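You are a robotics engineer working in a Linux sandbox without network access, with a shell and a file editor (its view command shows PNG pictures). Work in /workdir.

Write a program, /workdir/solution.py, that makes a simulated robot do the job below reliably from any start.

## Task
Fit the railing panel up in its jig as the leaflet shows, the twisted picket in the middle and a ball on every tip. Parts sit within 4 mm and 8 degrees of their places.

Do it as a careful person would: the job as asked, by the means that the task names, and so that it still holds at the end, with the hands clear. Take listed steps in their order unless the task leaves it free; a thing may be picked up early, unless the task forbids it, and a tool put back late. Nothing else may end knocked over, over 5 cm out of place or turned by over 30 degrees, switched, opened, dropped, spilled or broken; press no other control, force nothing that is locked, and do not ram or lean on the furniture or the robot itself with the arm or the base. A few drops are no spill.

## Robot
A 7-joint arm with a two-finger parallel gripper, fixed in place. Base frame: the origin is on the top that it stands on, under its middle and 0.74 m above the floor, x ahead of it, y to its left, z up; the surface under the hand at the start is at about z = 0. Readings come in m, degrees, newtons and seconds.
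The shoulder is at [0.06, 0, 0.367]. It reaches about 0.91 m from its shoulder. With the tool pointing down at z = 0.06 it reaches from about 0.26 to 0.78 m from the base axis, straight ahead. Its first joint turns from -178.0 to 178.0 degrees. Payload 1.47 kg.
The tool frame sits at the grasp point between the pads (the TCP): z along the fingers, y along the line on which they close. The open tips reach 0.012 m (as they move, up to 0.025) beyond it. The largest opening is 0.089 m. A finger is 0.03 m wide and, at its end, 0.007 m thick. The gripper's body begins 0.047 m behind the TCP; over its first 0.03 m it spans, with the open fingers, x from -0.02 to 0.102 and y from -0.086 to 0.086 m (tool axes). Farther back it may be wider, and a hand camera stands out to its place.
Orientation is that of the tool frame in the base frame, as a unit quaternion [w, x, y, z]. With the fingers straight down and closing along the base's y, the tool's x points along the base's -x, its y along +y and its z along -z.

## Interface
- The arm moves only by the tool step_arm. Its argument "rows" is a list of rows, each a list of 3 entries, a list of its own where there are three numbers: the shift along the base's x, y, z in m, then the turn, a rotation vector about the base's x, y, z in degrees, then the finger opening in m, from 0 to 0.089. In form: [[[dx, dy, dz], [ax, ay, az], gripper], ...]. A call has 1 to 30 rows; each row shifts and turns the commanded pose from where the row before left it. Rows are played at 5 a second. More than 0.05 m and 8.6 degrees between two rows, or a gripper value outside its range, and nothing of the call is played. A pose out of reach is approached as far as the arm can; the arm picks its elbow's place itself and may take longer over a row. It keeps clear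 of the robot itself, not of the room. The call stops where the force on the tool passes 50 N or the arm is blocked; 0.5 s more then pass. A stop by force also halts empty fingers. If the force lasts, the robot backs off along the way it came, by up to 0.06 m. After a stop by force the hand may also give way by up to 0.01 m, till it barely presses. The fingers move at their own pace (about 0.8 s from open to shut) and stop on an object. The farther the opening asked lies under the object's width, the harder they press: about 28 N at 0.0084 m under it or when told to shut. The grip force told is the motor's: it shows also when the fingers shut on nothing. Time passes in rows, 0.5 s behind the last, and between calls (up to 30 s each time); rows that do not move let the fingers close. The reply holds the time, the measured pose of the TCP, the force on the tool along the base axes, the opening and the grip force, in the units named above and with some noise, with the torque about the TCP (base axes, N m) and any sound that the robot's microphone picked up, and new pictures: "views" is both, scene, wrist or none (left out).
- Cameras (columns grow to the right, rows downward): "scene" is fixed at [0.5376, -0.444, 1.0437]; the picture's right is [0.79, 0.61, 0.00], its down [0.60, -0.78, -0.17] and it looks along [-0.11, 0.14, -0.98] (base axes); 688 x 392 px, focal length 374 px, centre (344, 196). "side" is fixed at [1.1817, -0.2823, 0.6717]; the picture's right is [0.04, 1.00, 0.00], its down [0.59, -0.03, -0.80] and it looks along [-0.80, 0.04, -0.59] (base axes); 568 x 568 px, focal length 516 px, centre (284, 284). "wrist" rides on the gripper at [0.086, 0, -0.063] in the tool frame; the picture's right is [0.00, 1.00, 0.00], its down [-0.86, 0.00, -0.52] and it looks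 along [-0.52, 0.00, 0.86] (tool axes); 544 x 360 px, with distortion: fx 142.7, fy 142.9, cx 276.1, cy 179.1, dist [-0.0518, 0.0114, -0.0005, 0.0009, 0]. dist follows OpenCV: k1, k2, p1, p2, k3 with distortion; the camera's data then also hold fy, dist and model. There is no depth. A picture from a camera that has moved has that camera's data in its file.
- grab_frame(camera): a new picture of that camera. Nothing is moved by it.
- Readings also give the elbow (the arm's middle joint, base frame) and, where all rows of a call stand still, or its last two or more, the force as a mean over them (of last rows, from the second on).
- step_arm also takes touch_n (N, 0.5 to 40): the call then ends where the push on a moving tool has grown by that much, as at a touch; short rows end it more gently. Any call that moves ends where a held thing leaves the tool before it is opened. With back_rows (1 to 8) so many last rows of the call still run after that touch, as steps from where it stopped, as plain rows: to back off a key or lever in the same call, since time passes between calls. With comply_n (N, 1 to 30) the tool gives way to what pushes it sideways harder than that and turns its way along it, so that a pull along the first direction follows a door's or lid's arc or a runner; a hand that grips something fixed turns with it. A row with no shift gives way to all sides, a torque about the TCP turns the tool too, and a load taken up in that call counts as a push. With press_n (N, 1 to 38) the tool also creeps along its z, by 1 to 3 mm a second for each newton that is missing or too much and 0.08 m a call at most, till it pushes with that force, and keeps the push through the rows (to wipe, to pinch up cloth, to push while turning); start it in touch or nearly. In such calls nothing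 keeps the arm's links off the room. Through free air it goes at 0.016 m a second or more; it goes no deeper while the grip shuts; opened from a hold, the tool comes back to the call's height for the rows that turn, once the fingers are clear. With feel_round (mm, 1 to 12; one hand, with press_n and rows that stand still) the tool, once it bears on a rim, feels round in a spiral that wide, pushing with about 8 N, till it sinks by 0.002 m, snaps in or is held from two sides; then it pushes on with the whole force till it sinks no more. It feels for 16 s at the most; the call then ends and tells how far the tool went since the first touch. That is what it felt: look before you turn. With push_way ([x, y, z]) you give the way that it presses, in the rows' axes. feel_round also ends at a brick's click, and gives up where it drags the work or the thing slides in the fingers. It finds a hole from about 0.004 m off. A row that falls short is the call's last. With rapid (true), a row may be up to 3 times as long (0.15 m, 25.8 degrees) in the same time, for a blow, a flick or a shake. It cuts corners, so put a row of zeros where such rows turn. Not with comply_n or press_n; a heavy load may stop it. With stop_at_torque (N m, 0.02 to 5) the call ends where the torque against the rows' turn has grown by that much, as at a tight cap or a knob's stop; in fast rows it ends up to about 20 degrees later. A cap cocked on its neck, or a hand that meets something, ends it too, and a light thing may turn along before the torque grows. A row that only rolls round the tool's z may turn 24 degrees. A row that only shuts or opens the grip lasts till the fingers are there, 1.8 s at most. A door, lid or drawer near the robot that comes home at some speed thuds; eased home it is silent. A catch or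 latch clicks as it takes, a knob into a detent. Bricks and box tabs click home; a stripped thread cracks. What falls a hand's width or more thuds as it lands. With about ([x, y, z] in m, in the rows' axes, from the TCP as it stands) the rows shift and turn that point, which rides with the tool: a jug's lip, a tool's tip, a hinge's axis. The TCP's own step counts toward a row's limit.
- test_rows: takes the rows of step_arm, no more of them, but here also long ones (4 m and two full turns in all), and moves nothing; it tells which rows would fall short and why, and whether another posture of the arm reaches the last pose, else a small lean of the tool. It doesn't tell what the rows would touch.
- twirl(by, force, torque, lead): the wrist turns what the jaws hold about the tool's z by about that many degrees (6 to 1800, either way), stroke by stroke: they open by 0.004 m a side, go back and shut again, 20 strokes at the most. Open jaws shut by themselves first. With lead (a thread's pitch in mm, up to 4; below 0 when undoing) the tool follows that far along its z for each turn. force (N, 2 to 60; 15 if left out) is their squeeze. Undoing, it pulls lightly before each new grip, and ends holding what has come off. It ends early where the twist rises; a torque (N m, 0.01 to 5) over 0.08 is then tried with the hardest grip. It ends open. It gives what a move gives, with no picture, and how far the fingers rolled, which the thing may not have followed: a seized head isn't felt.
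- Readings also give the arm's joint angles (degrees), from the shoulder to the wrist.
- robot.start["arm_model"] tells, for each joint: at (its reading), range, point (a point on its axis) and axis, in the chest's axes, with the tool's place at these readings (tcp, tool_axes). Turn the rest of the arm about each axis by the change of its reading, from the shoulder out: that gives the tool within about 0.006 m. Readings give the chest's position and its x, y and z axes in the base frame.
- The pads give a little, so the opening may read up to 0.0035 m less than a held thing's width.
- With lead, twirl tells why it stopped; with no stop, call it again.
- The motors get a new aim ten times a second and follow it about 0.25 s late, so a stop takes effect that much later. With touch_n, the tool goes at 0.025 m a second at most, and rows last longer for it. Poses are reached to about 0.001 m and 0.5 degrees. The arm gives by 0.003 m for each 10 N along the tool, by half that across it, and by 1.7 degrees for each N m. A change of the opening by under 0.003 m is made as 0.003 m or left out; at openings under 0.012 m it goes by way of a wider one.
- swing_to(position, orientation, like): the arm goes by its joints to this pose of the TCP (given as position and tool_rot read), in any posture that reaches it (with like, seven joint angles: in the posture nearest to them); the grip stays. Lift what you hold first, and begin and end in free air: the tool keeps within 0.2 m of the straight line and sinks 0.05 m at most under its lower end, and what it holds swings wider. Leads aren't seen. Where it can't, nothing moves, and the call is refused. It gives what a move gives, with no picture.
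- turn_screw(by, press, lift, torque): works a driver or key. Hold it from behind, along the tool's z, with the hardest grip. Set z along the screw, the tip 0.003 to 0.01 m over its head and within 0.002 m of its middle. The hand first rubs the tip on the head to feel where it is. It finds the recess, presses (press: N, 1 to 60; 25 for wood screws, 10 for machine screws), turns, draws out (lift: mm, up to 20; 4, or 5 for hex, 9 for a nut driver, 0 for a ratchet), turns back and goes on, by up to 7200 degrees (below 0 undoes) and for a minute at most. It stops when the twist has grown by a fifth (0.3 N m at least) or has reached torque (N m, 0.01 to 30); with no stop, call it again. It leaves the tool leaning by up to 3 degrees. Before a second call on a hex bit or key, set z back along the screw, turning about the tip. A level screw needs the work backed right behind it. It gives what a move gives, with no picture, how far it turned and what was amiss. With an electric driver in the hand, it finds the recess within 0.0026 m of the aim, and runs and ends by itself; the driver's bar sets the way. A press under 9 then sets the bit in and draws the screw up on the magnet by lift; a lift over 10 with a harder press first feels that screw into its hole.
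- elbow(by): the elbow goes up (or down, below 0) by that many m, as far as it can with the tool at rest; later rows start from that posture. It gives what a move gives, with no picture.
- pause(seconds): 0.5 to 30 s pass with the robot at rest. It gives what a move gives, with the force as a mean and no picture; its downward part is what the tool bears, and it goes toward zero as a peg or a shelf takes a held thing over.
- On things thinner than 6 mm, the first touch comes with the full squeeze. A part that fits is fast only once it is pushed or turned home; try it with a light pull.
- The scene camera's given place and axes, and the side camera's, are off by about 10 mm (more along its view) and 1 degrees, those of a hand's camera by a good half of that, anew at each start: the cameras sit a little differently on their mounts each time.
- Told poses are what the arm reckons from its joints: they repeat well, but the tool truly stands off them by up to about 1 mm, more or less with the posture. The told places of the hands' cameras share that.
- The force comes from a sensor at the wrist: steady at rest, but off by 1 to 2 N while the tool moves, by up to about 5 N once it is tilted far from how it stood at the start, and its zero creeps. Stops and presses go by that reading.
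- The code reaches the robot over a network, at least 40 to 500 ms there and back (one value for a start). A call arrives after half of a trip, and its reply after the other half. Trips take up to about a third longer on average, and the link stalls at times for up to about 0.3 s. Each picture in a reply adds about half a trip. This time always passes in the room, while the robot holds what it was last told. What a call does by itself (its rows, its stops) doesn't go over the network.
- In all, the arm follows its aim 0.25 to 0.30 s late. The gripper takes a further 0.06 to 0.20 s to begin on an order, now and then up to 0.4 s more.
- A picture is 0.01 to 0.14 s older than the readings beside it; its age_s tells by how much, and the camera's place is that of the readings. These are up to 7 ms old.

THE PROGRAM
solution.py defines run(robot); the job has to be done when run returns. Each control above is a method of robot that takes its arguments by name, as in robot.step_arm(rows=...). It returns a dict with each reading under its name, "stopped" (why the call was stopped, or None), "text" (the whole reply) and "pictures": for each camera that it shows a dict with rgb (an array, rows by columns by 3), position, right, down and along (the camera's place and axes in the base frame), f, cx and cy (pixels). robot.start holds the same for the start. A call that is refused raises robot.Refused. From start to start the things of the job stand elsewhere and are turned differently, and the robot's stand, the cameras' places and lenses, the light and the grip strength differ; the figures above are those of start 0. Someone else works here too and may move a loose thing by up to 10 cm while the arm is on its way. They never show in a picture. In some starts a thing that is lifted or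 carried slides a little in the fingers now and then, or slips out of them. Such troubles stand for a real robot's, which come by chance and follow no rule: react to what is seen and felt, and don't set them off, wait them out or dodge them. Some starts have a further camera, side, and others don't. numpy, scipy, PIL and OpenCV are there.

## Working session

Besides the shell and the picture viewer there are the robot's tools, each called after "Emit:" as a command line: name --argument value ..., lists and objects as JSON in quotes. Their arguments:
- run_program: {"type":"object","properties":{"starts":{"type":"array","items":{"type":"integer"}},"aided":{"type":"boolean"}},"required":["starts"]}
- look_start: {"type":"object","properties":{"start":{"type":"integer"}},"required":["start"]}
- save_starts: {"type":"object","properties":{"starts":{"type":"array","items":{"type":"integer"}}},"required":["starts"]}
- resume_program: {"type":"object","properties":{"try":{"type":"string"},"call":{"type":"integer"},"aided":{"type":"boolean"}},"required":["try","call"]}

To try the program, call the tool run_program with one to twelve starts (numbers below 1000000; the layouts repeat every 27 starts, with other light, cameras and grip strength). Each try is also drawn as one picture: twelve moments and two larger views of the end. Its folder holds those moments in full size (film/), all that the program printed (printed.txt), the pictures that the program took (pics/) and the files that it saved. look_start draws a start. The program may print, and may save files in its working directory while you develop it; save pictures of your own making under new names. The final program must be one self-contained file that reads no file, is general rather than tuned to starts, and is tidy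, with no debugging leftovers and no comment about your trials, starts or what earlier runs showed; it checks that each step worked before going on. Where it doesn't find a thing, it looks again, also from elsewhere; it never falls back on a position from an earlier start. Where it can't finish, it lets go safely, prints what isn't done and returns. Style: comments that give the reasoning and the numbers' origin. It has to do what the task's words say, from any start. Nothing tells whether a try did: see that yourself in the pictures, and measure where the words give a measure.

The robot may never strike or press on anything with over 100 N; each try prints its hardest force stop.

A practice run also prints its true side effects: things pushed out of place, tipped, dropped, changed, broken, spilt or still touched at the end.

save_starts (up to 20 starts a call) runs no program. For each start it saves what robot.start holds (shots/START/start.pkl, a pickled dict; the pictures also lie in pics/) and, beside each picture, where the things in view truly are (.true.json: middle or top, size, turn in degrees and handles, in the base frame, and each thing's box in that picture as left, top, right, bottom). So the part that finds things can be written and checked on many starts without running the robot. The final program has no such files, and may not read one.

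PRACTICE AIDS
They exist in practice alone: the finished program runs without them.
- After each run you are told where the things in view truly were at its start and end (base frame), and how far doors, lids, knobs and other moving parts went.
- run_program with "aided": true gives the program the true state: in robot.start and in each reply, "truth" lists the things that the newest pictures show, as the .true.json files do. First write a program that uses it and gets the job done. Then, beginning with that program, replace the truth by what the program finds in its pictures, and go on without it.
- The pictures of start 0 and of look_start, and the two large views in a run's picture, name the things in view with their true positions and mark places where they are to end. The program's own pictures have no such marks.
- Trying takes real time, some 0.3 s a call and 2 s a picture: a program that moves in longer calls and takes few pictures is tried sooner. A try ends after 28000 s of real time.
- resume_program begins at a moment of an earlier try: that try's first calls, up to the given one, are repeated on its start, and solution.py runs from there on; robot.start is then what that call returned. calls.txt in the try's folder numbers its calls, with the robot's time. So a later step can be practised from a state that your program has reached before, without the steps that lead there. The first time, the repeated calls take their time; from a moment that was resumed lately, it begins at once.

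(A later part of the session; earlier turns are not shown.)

View /workdir/v/a.png

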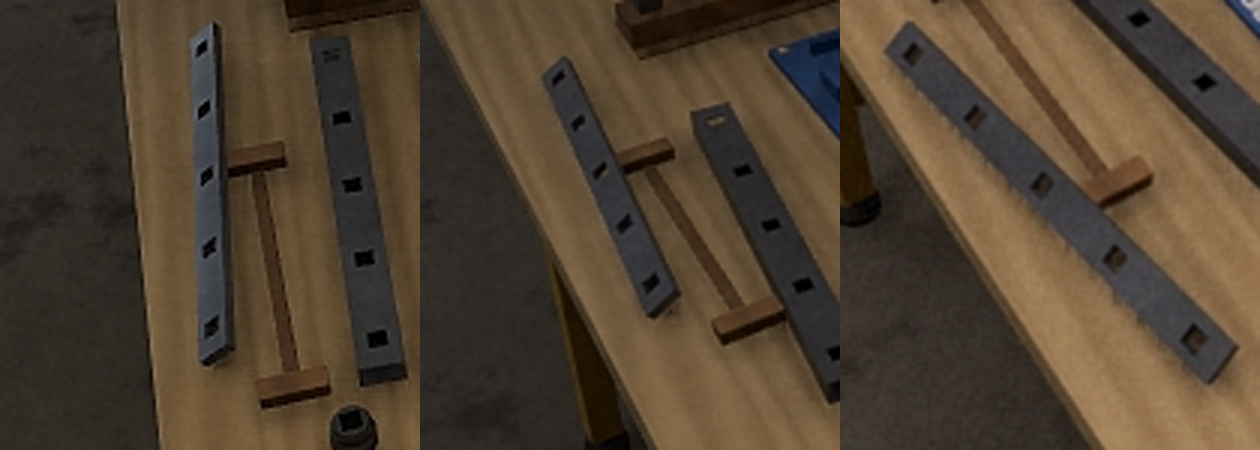

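```bash
cd /workdir; wc -l dev/src/*.py dev/debug.py; cat dev/mk.sh; cat dev/src/10_head.py dev/src/15_parts.py
```

```text
   71 dev/src/10_head.py
  110 dev/src/15_parts.py
  176 dev/src/20_arm.py
  325 dev/src/30_vision.py
  208 dev/src/35_find.py
  189 dev/src/38_room.py
  413 dev/src/40_job.py
   79 dev/debug.py
 1571 total
#!/bin/bash
cd /workdir; cat dev/src/*.py $@ > solution.py; python3 -m pyflakes solution.py 2>/dev/null; python3 -c "import ast;ast.parse(open('solution.py').read())"; wc -l solution.py
"""Fit up the railing panel in its jig, in the order of the leaflet."""

from collections import Counter, namedtuple
from functools import cached_property
from itertools import product

import cv2
import numpy as np
from scipy.ndimage import gaussian_filter1d
from scipy.optimize import least_squares
from scipy.spatial.transform import Rotation

MM = 0.001
EX, EY, EZ = np.eye(3)


def unit(v):
    return v / np.linalg.norm(v, axis=-1, keepdims=True)


def turn(axis, degrees):
    return Rotation.from_rotvec(np.radians(degrees) * np.asarray(axis, float)).as_matrix()


def rotvec(R):
    """The rotation vector of a matrix, in degrees."""
    return Rotation.from_matrix(R).as_rotvec(degrees=True)


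def heading(v):
    return np.degrees(np.arctan2(v[1], v[0]))


def wrap(angle, period=360.0):
    return (angle + period / 2) % period - period / 2


class Pose:
    """A rigid placement: a rotation R, then a shift p."""

    def __init__(self, p=(0, 0, 0), R=np.eye(3)):
        self.p, self.R = np.array(p, float), np.array(R, float)

    def __matmul__(self, other):
        return Pose(self.p + self.R @ other.p, self.R @ other.R)

    def __call__(self, points):
        return self.p + np.asarray(points, float) @ self.R.T

    def inv(self):
        return Pose(-self.p @ self.R, self.R.T)

    def moved(self, shift):
        return Pose(self.p + shift, self.R)

    def at(self, z):
        return Pose([self.p[0], self.p[1], z], self.R)


def hand(yaw, lean=0.0):
    """Tool axes for fingers that point down, with the camera facing the heading `yaw`.

    A positive lean swings the finger tips towards the camera's side, which raises the camera.
    """
    return turn(EZ, yaw) @ turn(EY, lean) @ np.diag([-1.0, 1.0, -1.0])


class Mishap(Exception):
    """A step did not work out; the caller looks again and decides how to go on."""


# --------------------------------------------------------------------------------------------
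# The parts. Sizes in mm, measured in close pictures and by the grip.
# --------------------------------------------------------------------------------------------

Solid = namedtuple("Solid", "shape middle half")  # shape: box, rod (along z), ball or hole


class Kind:
    """A sort of part: its colour, its width between the jaws and the solids that make it up."""

    def __init__(self, name, colour, width, solids):
        self.name, self.colour, self.width, self.solids = name, colour, width, solids


def solid(shape, half_x, half_y, bottom, top, x=0.0):
    return Solid(shape, np.array([x, 0, (bottom + top) / 2]) * MM,
                 np.array([half_x, half_y, (top - bottom) / 2]) * MM)


def rail_kind(name, width, height):
    holes = [solid("hole", 6, 6, height / 2 - 2, height / 2, x=65 * i) for i in range(-2, 3)]
    return Kind(name, "steel", width * MM,
                [solid("box", 150, width / 2, -height / 2, height / 2)] + holes)


def bar_kind(name, width, *waist):
    # Both ends taper from 12 to 7 mm square over their last 4 mm.
    return Kind(name, "iron", width * MM,
                [solid("box", 6, 6, -86, 86), solid("box", 3.5, 3.5, -90, 90), *waist])


def ball_kind(name, colour, radius, centre):
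    return Kind(name, colour, 2 * radius * MM,
                [solid("ball", radius, radius, centre - radius, centre + radius),
                 solid("rod", 12, 12, 0, 12), solid("rod", 8.5, 8.5, 12, 20)])


# Rails lie along their x and bars along their z, both about their middles.
# Shoes and balls have their origin in the middle of the face that they stand on.
JIG = Kind("jig", "blue", 0.08, [solid("box", 180, 40, 0, 8)])
TUBE = rail_kind("tube rail", 30, 20)
FLAT = rail_kind("flat rail", 25, 8)
POST = bar_kind("end post", 20, solid("box", 10, 10, -70, 70))
PLAIN = bar_kind("plain picket", 12)
TWISTED = bar_kind("twisted picket", 16, solid("rod", 7.5, 7.5, -58, 58))
SHOE = Kind("shoe", "black", 0.029, [solid("rod", 14.5, 14.5, 0, 9.5),
                                     solid("rod", 11.5, 11.5, 13, 22), solid("rod", 10, 10, 9, 23)])
LARGE = ball_kind("large ball", "silver", 18, 34)
SMALL = ball_kind("small ball", "gold", 12, 29)
RAILS, BARS, FITTINGS = (TUBE, FLAT), (POST, PLAIN, TWISTED), (SHOE, LARGE, SMALL)

PITCH = 65 * MM  # from hole to hole
# Heights over the table in the finished panel.
JIG_TOP, TUBE_TOP, SHOULDER, FLAT_TOP, TIP = 0.008, 0.028, 0.168, 0.176, 0.188


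def surface(part):
    """Points that span a solid, at most about 15 mm apart."""
    if part.shape in ("box", "hole"):
        points = list(product(*(np.linspace(-1, 1, 2 + int(h / 0.008)) for h in part.half)))
    else:
        levels = np.linspace(-1, 1, 9 if part.shape == "ball" else 2)
        radii = np.sqrt(1 - levels ** 2) if part.shape == "ball" else np.ones(2)
        points = [turn(EZ, angle) @ [r, 0, z] for r, z in zip(radii, levels) for angle in range(0, 360, 30)]
    return part.middle + part.half * np.array(points)


SURFACES = {kind.name: [surface(part) for part in kind.solids] for kind in (JIG, *RAILS, *BARS, *FITTINGS)}


class Thing:
    """A part at a pose, with how well (0 to 1) the pictures bore that out."""

    def __init__(self, kind, pose, score=1.0):
        self.kind, self.pose, self.score = kind, pose, score

    @property
    def middle(self):
        return self.pose(self.kind.solids[0].middle)

    @property
    def points(self):
        return self.pose(np.vstack(SURFACES[self.kind.name]))

    @property
    def upright(self):
        """Within 15 degrees of the way it is fitted; the jaws square up that much."""
        return self.pose.R[2, 2] > 0.966

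    @property
    def axis(self):
        """The direction of its length."""
        return self.pose.R[:, 0 if self.kind in RAILS else 2]

    def distance(self, point):
        return np.linalg.norm(self.points - point, axis=1).min()


def resting(kind, middle, R):
    """A part on the table with those axes, the middle of its first solid over that spot."""
    pose = Pose(middle - R @ kind.solids[0].middle, R)
    return Thing(kind, pose.moved(-Thing(kind, pose).points[:, 2].min() * EZ))


def lying(kind, direction):
    """Axes of a shoe, ball or bar on its side, its foot towards that heading."""
    # The large ball's sphere is 6 mm thicker than its collar, 34 mm along: it lies at 10 degrees.
    return turn(EZ, direction) @ turn(EY, -80 if kind is LARGE else -90)
```

```bash
cd /workdir; cat dev/src/20_arm.py dev/debug.py
```

```text
# --------------------------------------------------------------------------------------------
# Moving
# --------------------------------------------------------------------------------------------

def tip_reach(opening):
    """How far the finger tips lie beyond the TCP: 24.5 mm shut, 12 mm wide open."""
    return 0.0245 - 1.58 * opening ** 2


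def tool_yaw(pose):
    """The `yaw` of hand(), counted so that no move between two poses crosses the wrist's stop.

    The last joint reads about 180 + azimuth - yaw and ends at 175 degrees either way.
    """
    azimuth = heading(pose.p)
    return azimuth + (heading(pose.R[:, 1]) - 90 - azimuth) % 360


def between(start, goal, step, pace):
    """Poses from start to goal, both included, at most `step` m and `pace` degrees apart."""
    yaw0, yaw1 = tool_yaw(start), tool_yaw(goal)
    lean0 = turn(EZ, -yaw0) @ start.R
    lean = rotvec(turn(EZ, -yaw1) @ goal.R @ lean0.T)
    count = int(np.ceil(max(np.linalg.norm(goal.p - start.p) / step,
                            (abs(yaw1 - yaw0) + np.linalg.norm(lean)) / pace, 1e-6)))
    return [Pose(start.p + t * (goal.p - start.p), turn(EZ, yaw0 + t * (yaw1 - yaw0)) @ turn(lean, t) @ lean0)
            for t in np.linspace(0, 1, count + 1)]


class Arm:
    """Moves in absolute poses, on top of the robot's relative rows."""

    def __init__(self, robot):
        self.robot = robot
        self.read(robot.start)
        self.aim = self.pose
        self.opening = min(self.width, 0.089)
        model = robot.start["arm_model"]
        points, axes = np.add(robot.start["chest position"], model["point"]), unit(np.array(model["axis"]))
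        self.joints, self.first_pose = list(zip(points, axes, model["at"])), self.pose
        self.shoulder, elbow, wrist = points[[1, 3, 4]]
        self.upper_arm, self.forearm = np.linalg.norm(elbow - self.shoulder), np.linalg.norm(wrist - elbow)
        # The wrist lies behind the TCP and off the tool's axis, on the side of the forearm.
        self.behind = (self.pose.p - wrist) @ axes[6]
        self.aside = np.linalg.norm(np.cross(self.pose.p - wrist, axes[6]))

    def read(self, reply):
        w, x, y, z = reply["tool_rot"]
        self.reply = reply
        self.pose = Pose(reply["position"], Rotation.from_quat([x, y, z, w]).as_matrix())
        self.width = reply["grip_width"]
        self.force = np.array(reply["wrist_force"])
        return reply

    @property
    def holds(self):
        """The jaws have stopped well short of the opening asked."""
        return self.width > self.opening + 0.003

    def links(self, tcp, along):
        """For arrays of TCPs and tool z axes: where the wrist is, and the elbow if it is straight up."""
        flange = tcp - self.behind * along
        elbow = self.shoulder + 0.25 * EZ
        for _ in range(3):
            wrist = flange + self.aside * unit(np.cross(along, np.cross(elbow - flange, along)))
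            span = np.linalg.norm(wrist - self.shoulder, axis=-1, keepdims=True)
            outward = (wrist - self.shoulder) / span
            foot = (span ** 2 + self.upper_arm ** 2 - self.forearm ** 2) / (2 * span)
            rise = np.sqrt(np.maximum(self.upper_arm ** 2 - foot ** 2, 0))
            elbow = self.shoulder + foot * outward + rise * unit(np.cross(np.cross(outward, EZ), outward))
        return wrist, elbow

    def spare_reach(self, wrist):
        return self.upper_arm + self.forearm - np.linalg.norm(wrist - self.shoulder, axis=-1)

    def drawn_in(self, pose):
        """The pose, moved towards the base as far as it takes to be within reach."""
        while self.spare_reach(self.links(pose.p, pose.R[:, 2])[0]) < 0.008:
            pose = pose.moved(-0.004 * unit(pose.p * [1, 1, 0]))
        return pose

    def rows(self, start, goal, step, pace):
        poses = between(start, goal, step, pace)
        return [[(b.p - a.p).tolist(), rotvec(b.R @ a.R.T).tolist(), self.opening]
                for a, b in zip(poses, poses[1:])]

    def go(self, *goals, step=0.035, pace=8.0, rest=0, views="none", **options):
        """Pass through the poses, then stand for `rest` rows. Returns why it stopped, or None."""
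        rows = []
        for goal in goals:
            rows += self.rows(self.aim, goal, step, pace)
            self.aim = goal
        rows += [[[0, 0, 0], [0, 0, 0], self.opening]] * rest
        while rows:
            batch, rows = rows[:30], rows[30:]
            self.read(self.robot.step_arm(rows=batch, views="none" if rows else views, **options))
            stopped = self.reply["stopped"] or next((key for key in self.reply if "out of reach" in key), None)
            if stopped:
                self.aim = self.pose
                return stopped
        return None

    def travel(self, *goals, **options):
        """A move through free air: any stop is a mishap."""
        stopped = self.go(*goals, **options)
        if stopped:
            raise Mishap(stopped)

    def settle(self, goal):
        """Reach a pose closely: the joints stick by up to 1 mm, so aim off by what is missing."""
        self.travel(goal, rest=2)
        for _ in range(3):
            miss, skew = (goal.p - self.pose.p) * [1, 1, 0], goal.R @ self.pose.R.T
            if np.linalg.norm(miss) < 0.5 * MM and np.linalg.norm(rotvec(skew)) < 0.4:
                break
            self.travel(Pose(self.aim.p + miss, skew @ self.aim.R), rest=2)

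    def feel(self, shift, force, step=2 * MM, **options):
        """Shift the tool until it meets that force. Returns True if it did."""
        return bool(self.go(self.aim.moved(shift), step=step, touch_n=force, **options))

    def twist(self, point, degrees):
        """Turn about the vertical through a point of the tool, pushing down with 3 N, until it jams."""
        rows = [[[0, 0, 0], [0, 0, 2 * int(np.sign(degrees))], self.opening]] * (abs(degrees) // 2)
        jam = {"stop_at_torque": 0.06} if degrees > 0 else {}
        self.read(self.robot.step_arm(rows=rows, about=(self.pose.R @ point * [1, 1, 0]).tolist(),
                                      press_n=3, push_way=[0, 0, -1], **jam))
        self.aim = self.pose

    def jaws(self, opening, **options):
        self.opening = float(np.clip(opening, 0, 0.089))
        self.go(rest=4, **options)

    def can_reach(self, *goals):
        legs = zip((self.aim, *goals), goals)
        rows = [row for start, goal in legs for row in self.rows(start, goal, 0.3, 40)]
        return "would fall short" not in self.robot.test_rows(rows=rows)

    def tool_at(self, angles):
        tool = self.first_pose
        for (point, axis, first), angle in zip(self.joints[::-1], angles[::-1]):
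            tool = Pose(point, turn(axis, angle - first)) @ tool.moved(-point)
        return tool

    def swing(self, pose, like):
        x, y, z, w = Rotation.from_matrix(pose.R).as_quat()
        self.read(self.robot.swing_to(position=pose.p.tolist(), orientation=[w, x, y, z], like=list(like)))
        self.aim = self.pose if self.reply["stopped"] else pose

    def swing_over(self, spot):
        """Go high over a spot, ending with the elbow up and the wrist unwound."""
        self.travel(self.drawn_in(self.aim.at(0.42)))
        self.swing(Pose(spot, hand(heading(spot) + 180)).at(0.4), [heading(spot), 0, 0, 110, 0, 70, 0])

    def straighten(self):
        """Rows let the third joint drift, and the elbow with it, in the end to a stop or the wall.

        Bring it back towards 0 with the tool in place; in steps of 18 degrees the tool strays by 3 mm.
        """
        for _ in range(5):
            angles = np.array(self.reply["joint angles"])
            if abs(angles[2]) < 12:
                return
            third = angles[2] - np.clip(angles[2], -18, 18)

            def miss(others):
                tool = self.tool_at(np.insert(others, 2, third))
                return [*(tool.p - self.aim.p) / MM, *rotvec(tool.R @ self.aim.R.T)]

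            like = np.insert(least_squares(miss, np.delete(angles, 2)).x, 2, third)
            if np.abs(like).max() > 170 or np.abs(like - angles).max() > 35:
                return
            try:
                self.swing(self.aim, like)
            except self.robot.Refused:
                return


# ---- development only ----
import pickle, sys, time
np.set_printoptions(suppress=True, linewidth=170, precision=1)
LOG = []; CALLS = [0]
_KINDS = {'tube': TUBE, 'flat': FLAT, 'post': POST, 'plain': PLAIN, 'twisted': TWISTED, 'shoe': SHOE, 'large': LARGE, 'small': SMALL}
def _things(r):
    t = r.get('truth'); return (t['things'] if isinstance(t, dict) else t) or []
def _true(r, kind, p):
    ts = [t for t in _things(r) if any(k in t['name'] and alike(K) is alike(kind) for k, K in _KINDS.items())]
    return min(ts, key=lambda t: np.linalg.norm(np.array(t['centre']) - p)) if ts else None
def _centre(t):
    return t.pose([0, 0, {SHOE: .0115, LARGE: .026, SMALL: .0205}.get(t.kind, 0)])
def _err(r, t):
    tr = _true(r, t.kind, _centre(t))
    return '' if not tr else 'err%s tilt %s' % ((_centre(t) - tr['centre']) * 1000, tr['tilt'])
def _p(*a): print('[c%d v%d]' % (CALLS[0], len(LOG) - 1), *a)
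def _d(t): return '%s%s%s %.2f' % (t.kind.name[:5], np.round(t.middle * 1000).astype(int), '' if t.upright else '(z%.2f)' % t.pose.R[2, 2], t.score)
def _pose(p): return '%s y%.0f l%.0f' % (np.round(p.p * 1000).astype(int), tool_yaw(p), np.degrees(np.arcsin(p.R[2, 0])))
class _Robot:
    def __init__(s, r): s.r = r; s.start = r.start; s.Refused = r.Refused
    def __getattr__(s, n):
        def f(**k):
            CALLS[0] += 1; r = getattr(s.r, n)(**k)
            if n == 'test_rows':
                if 'would fall short' in r: _p('TEST', r['text'][:150])
                return r
            for l in r['text'].split('\n'):
                if (':' not in l or 'heard' in l) and l.strip(): _p('TEXT', n, l[:200])
            if r['stopped'] and 'touch_n' not in k and 'stop_at_torque' not in k: _p('STOP', n, r['stopped'][:160])
            return r
        return f
_Job = Job
class Job(_Job):
    def __init__(s, robot):
        super().__init__(_Robot(robot)); global JOB; JOB = s
    def view(s):
        r = s.arm.reply
        LOG.append(dict(tag=sys._getframe(2).f_code.co_name, pic=r['pictures']['wrist'], p=s.arm.pose.p, R=s.arm.pose.R, g=s.arm.width, truth=_things(r), q=r['joint angles'], elbow=r['elbow'], call=CALLS[0],
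                        held=s.held and (s.held.kind.name, s.held.pose.p, s.held.pose.R), fitted=[(k.name, h) for k, h in s.fitted]))
        s.last = r
        return super().view()
    def find_jig(s):
        super().find_jig(); _p('jig', s.jig.p * 1000, '%.2f' % heading(s.jig.R[:, 0]), 'mount', (s.eye.mount.p - s.eye.told.p) * 1000)
    def look_round(s, *a):
        t0 = time.process_time(); super().look_round(*a); _p('ROUND %.0fs' % (time.process_time() - t0), '; '.join(_d(t) for t in s.loose))
    def choose_grip(s, t):
        p = super().choose_grip(t); _p('FETCH t=%.0f' % s.arm.reply['time'], _d(t), _pose(p)); return p
    def track(s, view, thing, pose):
        others = [other for other in s.loose if other.distance(thing.middle) < 0.1]
        near, wide = refit([view], thing, others, (2, 1.5, 1.5)), refit([view], thing, others); LOG[-1]['thing'] = (thing.kind.name, thing.pose.p, thing.pose.R)
        seen = wide if wide.score > near.score + 0.2 else near
        _p('   track %.2f %.2f' % (near.score, wide.score), 'holes %.2f' % holes_match([view], seen) if thing.kind in RAILS else '', 'd', (seen.middle - thing.middle) * 1000, _err(s.last, seen))
        return super().track(view, thing, pose)
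    def identify(s, t, k):
        _p('   width %.1f' % (s.arm.width * 1000)); return super().identify(t, k)
    def look(s, *g):
        s.lv = super().look(*g); return s.lv
    def measure(s):
        g0 = s.held.pose; super().measure(); view = s.lv; g = s.held.pose; sup = refine_held([view], s.held.kind, g0, (1.5, 0.5, 3, 0.3, 3, 0.5))[1]
        _p('   held %.2f' % sup, 'd', (g.p - g0.p) * 1000, rotvec(g.R @ g0.R.T), _err(s.last, Thing(s.held.kind, view.tool @ g)))
    def confirm(s, step):
        u = step[1] * PITCH
        for tag, place in [('A', (u, 0, .27, 90)), ('B', (u, -.07, .25, 90, -15))] + [('C', (u, -.08, .11, 90))] * (step[0] in (SHOE, PLAIN)):
            s.cruise(s.over_jig(*place)); s.arm.jaws(.06); s.look(); LOG[-1].update(tag=tag, step=(step[0].name, step[1]))
    def check_hold(s):
        who = sys._getframe(1)
        if who.f_code.co_name in ('insert', 'fit_round', 'set_down'):
            l = who.f_locals; ref = l.get('home') or l.get('on_tip') or l.get('pose')
            _p('   %s' % who.f_code.co_name, l.get('peck', ''), 'dz %.1f' % ((s.arm.pose.p[2] - ref.p[2]) * 1000), _pose(s.arm.pose))
        super().check_hold()
_run = run
def run(robot):
    try: _run(robot)
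    finally:
        _p('END t=%.0f cpu=%.0f' % (JOB.arm.reply['time'], time.process_time()))
        pickle.dump(LOG, open('log.pkl', 'wb'))
        if JOB.jig: pickle.dump(dict(jig=(JOB.jig.p, JOB.jig.R), mount=(JOB.eye.mount.p, JOB.eye.mount.R), wood=JOB.eye.wood), open('cal.pkl', 'wb'))
```

```bash
cd /workdir; cat dev/src/40_job.py
```

```text
# --------------------------------------------------------------------------------------------
# The job
# --------------------------------------------------------------------------------------------

# The leaflet's steps: a part and its hole, counted from the middle and away from the robot.
# Large balls come before their small neighbours stand in the way of the fingers.
STEPS = ((TUBE, 0), (POST, 2), (POST, -2), (PLAIN, -1), (TWISTED, 0), (PLAIN, 1), (SHOE, 1), (SHOE, -1),
         (FLAT, 0), (LARGE, -2), (LARGE, 2), (SMALL, -1), (SMALL, 0), (SMALL, 1))
FITTED_AT = {TUBE: 0.018, FLAT: 0.172, SHOE: TUBE_TOP, LARGE: FLAT_TOP, SMALL: FLAT_TOP,
             **dict.fromkeys(BARS, 0.098)}

# Where to look from: the TCP along, across and over the jig's middle, then yaw and lean.
FIRST_LOOK = (-0.03, 0, 0.28, 180, 20)
JIG_LOOKS = ((0, -0.055, 0.09, 270), (0.06, 0, 0.08, 180), (0, 0.055, 0.09, 90), (-0.06, 0, 0.08, 0))
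TABLE_LOOKS = ((0, -0.04, 0.28, 180, 20), (0.17, 0.08, 0.28, 180, 25), (0.17, -0.12, 0.28, 180, 25),
               (0.24, 0.06, 0.28, 90, 20), (-0.04, 0.02, 0.28, 90, 20))
RACK_LOOKS = ((-0.2, -0.03, 0.26, 180), (-0.2, -0.06, 0.26, 135), (-0.19, -0.03, 0.26, 0))
PANEL_LOOKS = ((0, 0, 0.27, 45), (0, 0, 0.27, 90), (0, 0, 0.27, 135))

# Spots to try, in steps along and across the jig, when a part does not go in where it was aimed.
PECKS = ((0, 0), (1, 0), (-1, 0), (0, 1), (0, -1), (2, 0), (-2, 0))


def alike(kind):
    """The pickets are told apart only once they are in the jaws."""
    return PLAIN if kind is TWISTED else kind


class Job:
    def __init__(self, robot):
        self.robot, self.arm = robot, Arm(robot)
        self.eye = Eye(self.arm.pose, robot.start["pictures"]["wrist"])
        self.jig = self.jig_views = self.survey = self.clutter = None
        self.fitted, self.loose = set(), []  # steps that are done; things still to be fitted
        self.held = None  # the thing in the jaws, with its pose in the tool's frame
        self.way_out = []  # the tool's poses as it took that thing, to put it back by
        self.laid = None  # the thing that was last set down
        self.failures = []  # things, and grips on them, that came to nothing

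    @property
    def open_steps(self):
        return [step for step in STEPS if step not in self.fitted]

    def in_panel(self, kind, hole):
        return Thing(kind, self.jig @ Pose([PITCH * hole, 0, FITTED_AT[kind]]))

    def panel(self, steps):
        return [Thing(JIG, self.jig), *(self.in_panel(*step) for step in steps)]

    def room(self, without=None, steps=None):
        """The free space with those steps done; by default, as things stand."""
        things = self.panel(steps or self.fitted) + [thing for thing in self.loose if thing is not without]
        return Room(self.arm, self.survey, np.maximum(self.clutter, self.survey.heights(things)))

    def over_jig(self, u, v, z, yaw, lean=0):
        return self.jig @ Pose([u, v, z], hand(yaw, lean))

    # ---- Looking ---------------------------------------------------------------------------

    def view(self):
        return View(self.eye, self.arm.reply["pictures"]["wrist"], self.arm.pose.p, self.arm.width)

    def look(self, *goals):
        self.arm.travel(*goals, rest=2, views="wrist")
        view = self.view()
        self.arm.straighten()
        return view

    def look_from(self, places, shift=(0, 0, 0)):
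        """Views from above everything that stands on the table."""
        poses = [self.over_jig(*place).moved(shift) for place in places]
        if self.arm.aim.p[2] < 0.26:
            self.arm.travel(self.arm.drawn_in(self.arm.aim.at(0.28)))
        return [self.look(pose) for pose in poses]

    def find_jig(self):
        """Look where the fixed cameras show a blue plate, then all round; calibrate on the plate."""
        fixed = [Picture(picture) for name, picture in self.robot.start["pictures"].items() if name != "wrist"]
        hints = sorted((plate for picture in fixed for plate in blue_plates(picture)), key=lambda plate: plate[0])
        spots = [pose.p for misfit, pose in hints if misfit < 0.15]
        spots += [turn(EZ, heading(self.arm.pose.p) + angle) @ [0.45, 0, 0] for angle in (0, 40, -40, 80, -80)]
        self.arm.opening = 0.089  # Wide open, the fingers hide the least.
        for spot in spots:
            self.arm.swing_over(spot)
            plates = blue_plates(self.look())
            if not plates or plates[0][0] > 0.1:
                continue
            self.jig = plates[0][1]
            views = self.jig_views = [self.look(self.over_jig(*FIRST_LOOK))]
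            self.eye.wood = wood_colour(views[0], self.jig)
            self.jig = min(blue_plates(views[0]) + plates[:1], key=lambda plate: plate[0])[1]
            self.arm.travel(self.over_jig(0, -0.055, 0.2, 270))
            views += [self.look(self.over_jig(*place)) for place in JIG_LOOKS]
            self.jig, support = calibrate(views, self.jig)
            if support > 0.5:
                return
        raise Mishap("the jig was not found")

    def look_round(self, shift):
        """Find all the parts that are not yet fitted, and what else is in the way."""
        wanted = Counter(alike(kind) for kind, _ in self.open_steps)
        panel, self.loose = self.panel(self.fitted), []

        def add(found):
            for thing, (failed, _) in product(found, self.failures):
                thing.score -= 0.08 * (thing.kind is failed.kind and failed.distance(thing.middle) < 0.02)
            chosen = select(found, wanted)
            wanted.subtract(thing.kind for thing in chosen)
            self.loose += chosen

        self.arm.opening = 0.089
        views = self.look_from(TABLE_LOOKS, shift)
        if not self.survey:  # Views from afar settle the plate's direction best.
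            self.jig = calibrate(self.jig_views + views, self.jig)[0]
        if wanted[POST] + wanted[PLAIN]:
            views += self.look_from(RACK_LOOKS, shift)
            add(Survey(views[-4:], self.jig).standing_bars(self.jig([-0.26, 0, 0]), panel))
        self.survey = Survey(views, self.jig)
        for kinds in (RAILS, (POST, PLAIN)):
            if any(wanted[kind] for kind in kinds):
                add(self.survey.long_parts([kind for kind in kinds if wanted[kind]], panel + self.loose))
        add([thing for kind in FITTINGS if wanted[kind] for thing in self.survey.fittings(kind, panel + self.loose)])
        self.clutter = self.survey.clutter(panel + self.loose)

    def find(self, kind):
        """A loose part of that kind. Of the pickets, the one nearest the base, as the rest hem it in."""
        for shift in (None, (0, 0, 0), (0.04, -0.04, 0.02), (-0.02, 0.03, 0)):
            if shift:
                self.look_round(self.jig.R @ shift)
            found = [thing for thing in self.loose if alike(thing.kind) is alike(kind)]
            if found:
                return self.laid if self.laid in found else min(found, key=lambda thing: np.hypot(*thing.middle[:2]))
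        return None

    # ---- Taking and leaving ----------------------------------------------------------------

    def cruise(self, goal):
        self.arm.travel(*self.room().route(self.arm.aim, goal, self.arm.opening, self.held))
        self.arm.straighten()

    def rank(self, thing, options, room):
        """Grips with their costs, the cheapest first; touching something costs 100."""
        costs, poses = zip(*options)
        paths = [[pose.moved(back * retreat(thing, pose)) for back in (0.12, 0.06)] + way_out(thing, pose)[::3]
                 for pose in poses]
        ease = np.min([room.ease(step, open_width(thing)) for step in zip(*paths)], 0)
        costs = costs + 100 * np.maximum(1 - ease, 0)
        for _, failed in self.failures:
            costs += [20 * (np.linalg.norm(pose.p - failed.p) < 0.02
                            and np.linalg.norm(rotvec(pose.R @ failed.R.T)) < 25) for pose in poses]
        return sorted(zip(costs, poses), key=lambda option: option[0])

    def choose_grip(self, thing):
        """A slanted grip for a fallen thing if there is room for one, or else one from above.

        A bar is first laid out by its middle, where the jaws can tell whether it is twisted.
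        """
        room = self.room(without=thing)
        options = [option for option in self.rank(thing, grips(thing), room)[:12] if option[0] < 200]
        if not thing.upright and (thing.kind in FITTINGS or thing.kind in BARS and thing is self.laid):
            options = [option for option in self.rank(thing, slanted_grips(thing), room) if option[0] < 30] + options
        for _, pose in options:
            if self.arm.can_reach(pose.moved(0.12 * retreat(thing, pose)), *way_out(thing, pose)):
                return pose
        self.failures.append((thing, Pose()))
        raise Mishap(f"the {thing.kind.name} is out of reach")

    def track(self, view, thing, pose):
        """Check in a close view that the thing is still there, and correct the grip to suit."""
        others = [other for other in self.loose if other.distance(thing.middle) < 0.1]
        # A wide search may catch a neighbour's stronger edge, so it has to fit clearly better.
        near, wide = refit([view], thing, others, (2, 1.5, 1.5)), refit([view], thing, others)
        seen = wide if wide.score > near.score + 0.2 else near
        if (seen.score < 0.4 or np.linalg.norm(seen.middle - thing.middle) > 0.012
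                or thing.kind in RAILS and thing.upright and holes_match([view], seen) < 0.4):
            raise Mishap(f"the {thing.kind.name} is not where it was")
        if thing.kind in BARS and thing.upright:  # Seen end on, it is placed worse than from afar.
            return thing, pose
        spin = turn(EZ, rotvec(seen.pose.R @ thing.pose.R.T)[2])
        return seen, Pose(seen.middle, spin) @ pose.moved(-thing.middle)

    def fetch(self, thing):
        """Take a thing up. It is looked at until the jaws close, since someone may move it."""
        arm, pose, known = self.arm, self.choose_grip(thing), thing is self.laid
        back = retreat(thing, pose)
        self.failures.append((thing, pose))
        arm.opening = open_width(thing)
        self.cruise(pose.moved(0.12 * back))
        self.loose.remove(thing)
        for distance in (0.12, 0.06):
            thing, pose = self.track(self.look(pose.moved(distance * back)), thing, pose)
        arm.settle(pose.moved(0.04 * back))
        arm.feel(-0.04 * back, 5, step=4 * MM, rest=2, views="wrist")
        if np.linalg.norm(arm.pose.p - pose.p) > 0.005:
            raise Mishap(f"the fingers met something beside the {thing.kind.name}")
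        if np.linalg.norm(self.track(self.view(), thing, pose)[1].p - arm.pose.p) > 0.006:
            raise Mishap(f"the {thing.kind.name} is not between the fingers")
        # 8.4 mm under the width gives the full squeeze.
        arm.jaws(grip_width(thing) - 0.012 if thing.kind is not TWISTED else 0)
        self.held, self.way_out = self.identify(thing, known), way_out(thing, arm.aim)
        self.failures.pop()
        arm.travel(*self.way_out[1:], step=0.012, pace=5)
        self.check_hold()

    def identify(self, thing, known):
        """What the jaws hold, going by its width, with its pose in the tool's frame."""
        width, kind, grip = self.arm.width, thing.kind, self.arm.pose.inv() @ thing.pose
        if kind is PLAIN and not known and width > 0.014:
            kind = TWISTED
        if kind in BARS and grip.R[2, 2] > 0:  # The end nearer the hand becomes the top.
            grip = grip @ Pose(R=turn(EY, 180))
        # A shoe may be caught by its neck, and the twisted picket by its plain end.
        short = grip_width(Thing(kind, thing.pose)) - width
        if not self.arm.holds or not -0.003 < short < {SHOE: 0.009, TWISTED: 0.005}.get(kind, 0.003):
            raise Mishap(f"the jaws closed to {width / MM:.0f} mm, which is no {kind.name}")
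        return Thing(kind, squared(grip))

    def check_hold(self):
        if not self.arm.holds:
            raise Mishap(f"the {self.held.kind.name} slipped out")

    def measure(self):
        """Update where the held thing sits. Between the pads it can sink, and swing about the jaws' line."""
        view = self.look()
        self.check_hold()
        grip, support = refine_held([view], self.held.kind, self.held.pose, (1.5, 0.5, 3, 0.3, 3, 0.5))
        if support > 0.45:
            self.held.pose = grip

    def release(self):
        arm = self.arm
        arm.jaws(arm.width + 0.014)
        self.held, self.way_out = None, []
        arm.travel(arm.drawn_in(arm.aim.moved(0.06 * EZ)), step=0.015)

    def is_handy(self, thing, room):
        """Whether a thing can be taken, in that room, in a way that gets it nearer to being fitted."""
        fallen = not thing.upright and thing.kind not in RAILS
        return self.rank(thing, slanted_grips(thing) if fallen else grips(thing), room)[0][0] < 20

    def set_down(self):
        """Leave the held thing on the nearest bare spot from which it will be handy."""
        arm, survey, kind, grip = self.arm, self.survey, self.held.kind, self.held.pose
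        now, later = self.room(), self.room(steps=STEPS if kind in FITTINGS else None)
        # The bars travel in lanes on both sides of the jig.
        spots = [spot for spot in survey.grid[::10, ::10][now.across[0][::10, ::10] > 0.03]
                 if kind not in FITTINGS or max(np.abs(self.jig.inv()(spot)[:2]) - [0.23, 0.095]) > 0]
        spots.sort(key=lambda spot: np.linalg.norm(spot - self.jig([0.1, -0.1, 0])))
        axes = [self.jig.R @ turn(EZ, yaw) @ setting_axes(self.held) for yaw in range(0, 360, 30)]
        axes.sort(key=lambda R: np.linalg.norm(rotvec(R @ arm.aim.R.T)))
        for spot, R in product(spots[:250], axes):
            thing = resting(kind, spot, R @ grip.R)
            pose = thing.pose @ grip.inv()
            if kind in RAILS:  # It falls flat when it is let go.
                thing = resting(kind, spot, turn(EZ, heading(thing.axis)))
            if (now.clearance(thing.points * [1, 1, 0]).min() > (0.025 if kind in FITTINGS else 0.012)
                    and now.ease([pose, pose.moved(0.06 * EZ)], arm.width + 0.014).min() >= 1
                    and self.is_handy(thing, later) and arm.can_reach(pose.moved(0.06 * EZ), pose)):
                break
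        else:
            raise Mishap(f"there is no room to set the {kind.name} down")
        self.cruise(pose.moved(0.04 * EZ))
        arm.travel(pose.moved(0.012 * EZ))
        arm.feel(-0.02 * EZ, 3)
        self.check_hold()
        if arm.pose.p[2] > pose.p[2] + 0.009:
            raise Mishap(f"something is in the way of the {kind.name}")
        self.release()
        self.laid = thing
        self.loose.append(thing)

    def recover(self):
        """After a mishap: put back what is still held, and back away with open jaws."""
        arm = self.arm
        if self.held and arm.holds:
            arm.go(arm.aim.moved(0.03 * EZ), step=0.01)
            self.cruise(self.way_out[-1])
            arm.go(*self.way_out[-2::-1], step=0.004, pace=4, touch_n=6)
        arm.jaws(max(arm.opening, arm.width + 0.014))
        self.held, self.way_out, self.loose = None, [], []
        arm.go(arm.aim.moved(-0.05 * arm.aim.R[:, 2]), step=0.015)

    # ---- Fitting ---------------------------------------------------------------------------

    def holding(self, position, yaw):
        """The tool's pose that holds the part upright at that place, turned so against the jig."""
        return Pose(position, self.jig.R @ turn(EZ, yaw)) @ self.held.pose.inv()

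    def insert(self, goal, yaw, step, slack):
        """Lower a rail or bar to its place; it is in if it comes within `slack` of the full depth.

        It starts 28 mm up, for 20 mm of engagement and room for what it may have sunk in the jaws.
        """
        arm, home = self.arm, self.holding(goal, yaw)
        for peck in PECKS:
            above = home.moved(self.jig.R @ [*(step * np.array(peck)), 0.028])
            arm.settle(above)
            arm.feel(-0.036 * EZ, 8)
            self.check_hold()
            if arm.pose.p[2] < home.p[2] + slack:
                return True
            arm.travel(arm.aim.at(above.p[2]), step=0.01)
        return False

    def fit_rail(self, goal, _):
        # A rail fits either way round: it keeps the way that is nearer.
        yaw = 180 * round(heading(self.jig.R.T @ self.arm.aim.R @ self.held.axis) / 180)
        self.cruise(self.holding(goal + 0.04 * EZ, yaw))
        self.measure()
        # The jig leaves the tube about 1 mm of play; the tips' tapers leave the flat rail more.
        return self.insert(goal, yaw, *((1.2 * MM, 0.006) if self.held.kind is TUBE else (1.5 * MM, 0.009)))

    def fit_bar(self, goal, attempt):
        # A bar that was reared has the camera down beside it, and the wrist far out to that side.
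        room, yaws = self.room(), (0, 90, 270, 180)
        ease = np.minimum(*(room.ease([self.holding(goal + z * EZ, yaw) for yaw in yaws], self.arm.width + 0.014)
                            for z in (0, 0.07)))
        yaw = yaws[np.argmax(np.minimum(ease, 1))]
        # Its foot shows well only against bare wood: look at it in a lane beside the jig.
        side = {90: 1, 270: -1}.get(yaw, np.sign(self.jig.inv()(self.arm.aim.p)[1]) * (-1) ** attempt)
        self.cruise(self.holding(goal + self.jig.R @ [0, 0.06 * side, 0.06], yaw))
        self.measure()
        self.arm.travel(self.holding(goal + 0.05 * EZ, yaw))
        return self.insert(goal, yaw, 2.5 * MM, 0.009)

    def fit_round(self, goal, _):
        """Put a shoe or ball on a tip. Its hole is square: turn it under a light push until it drops."""
        arm, tip = self.arm, Pose(goal).at(TIP).p
        self.cruise(self.holding(tip + 0.065 * EZ, 30))
        self.measure()
        on_tip = self.holding(tip, 30)
        for peck in PECKS[:5]:
            above = on_tip.moved(self.jig.R @ [*(2 * MM * np.array(peck)), 0.006])
            arm.settle(above)
            arm.feel(-0.018 * EZ, 2)
            # Askew, it sinks under 2 mm on the taper; in line, a ball sinks 12 mm and a shoe on and on.
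            for _ in range(2):
                if arm.pose.p[2] > on_tip.p[2] - 0.006:
                    arm.twist(self.held.pose.p, 60)
            self.check_hold()
            if arm.pose.p[2] < on_tip.p[2] - 0.006:
                arm.twist(self.held.pose.p, -4)
                # A shoe is led down as far as the hand can follow; it slides the rest.
                arm.feel((on_tip.p[2] - 0.05 - arm.aim.p[2]) * EZ, 4)
                if arm.pose.p[2] < on_tip.p[2] - 0.008:
                    return True
            arm.travel(arm.aim.at(above.p[2] + 0.004), step=0.01)
        return False

    def fit(self):
        """Fit the held part at the first open step of its kind, measuring it anew after each failure."""
        kind = self.held.kind
        step = next((step for step in self.open_steps if step[0] is kind), None)
        if not step:
            raise Mishap(f"no {kind.name} is wanted")
        how = self.fit_rail if kind in RAILS else self.fit_bar if kind in BARS else self.fit_round
        if not any(how(self.in_panel(*step).pose.p, attempt) for attempt in range(3)):
            raise Mishap(f"the {kind.name} does not go in")
        self.fitted.add(step)
        self.release()
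        self.confirm(step)

    def confirm(self, step):
        pass

    def advance(self):
        """Handle one part. Returns False if the part that is due cannot be found."""
        kind, awkward = self.open_steps[0][0], []
        if len(self.fitted) == 1:
            # Once the bars stand, the arm cannot reach low over them: fetch far fittings nearer now.
            awkward = [thing for thing in self.loose if thing.kind in FITTINGS
                       and not (thing.upright and self.is_handy(thing, self.room(thing, STEPS)))]
        thing = min(awkward, key=lambda thing: np.hypot(*thing.middle[:2])) if awkward else self.find(kind)
        if not thing:
            return False
        self.fetch(thing)
        if awkward or not can_fit(self.held):
            self.set_down()
        else:
            self.fit()
        return True

    def build(self):
        self.find_jig()
        # The panel takes 14 parts; the rest of the rounds are for moving parts and for mishaps.
        for _ in range(45):
            if not self.open_steps:
                return
            try:
                if not self.advance():
                    return
            except Mishap as mishap:
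                print("Trying again:", mishap)
                self.recover()

    def withdraw(self):
        self.recover()
        self.arm.go(self.arm.drawn_in(self.arm.aim.at(0.36)))


def run(robot):
    job = Job(robot)
    try:
        job.build()
    except (Mishap, robot.Refused) as trouble:
        print("Stopped:", trouble)
    job.withdraw()
    if job.open_steps:
        print("Not fitted:", ", ".join(kind.name for kind, _ in job.open_steps))
    else:
        print("The panel is fitted up.")
```

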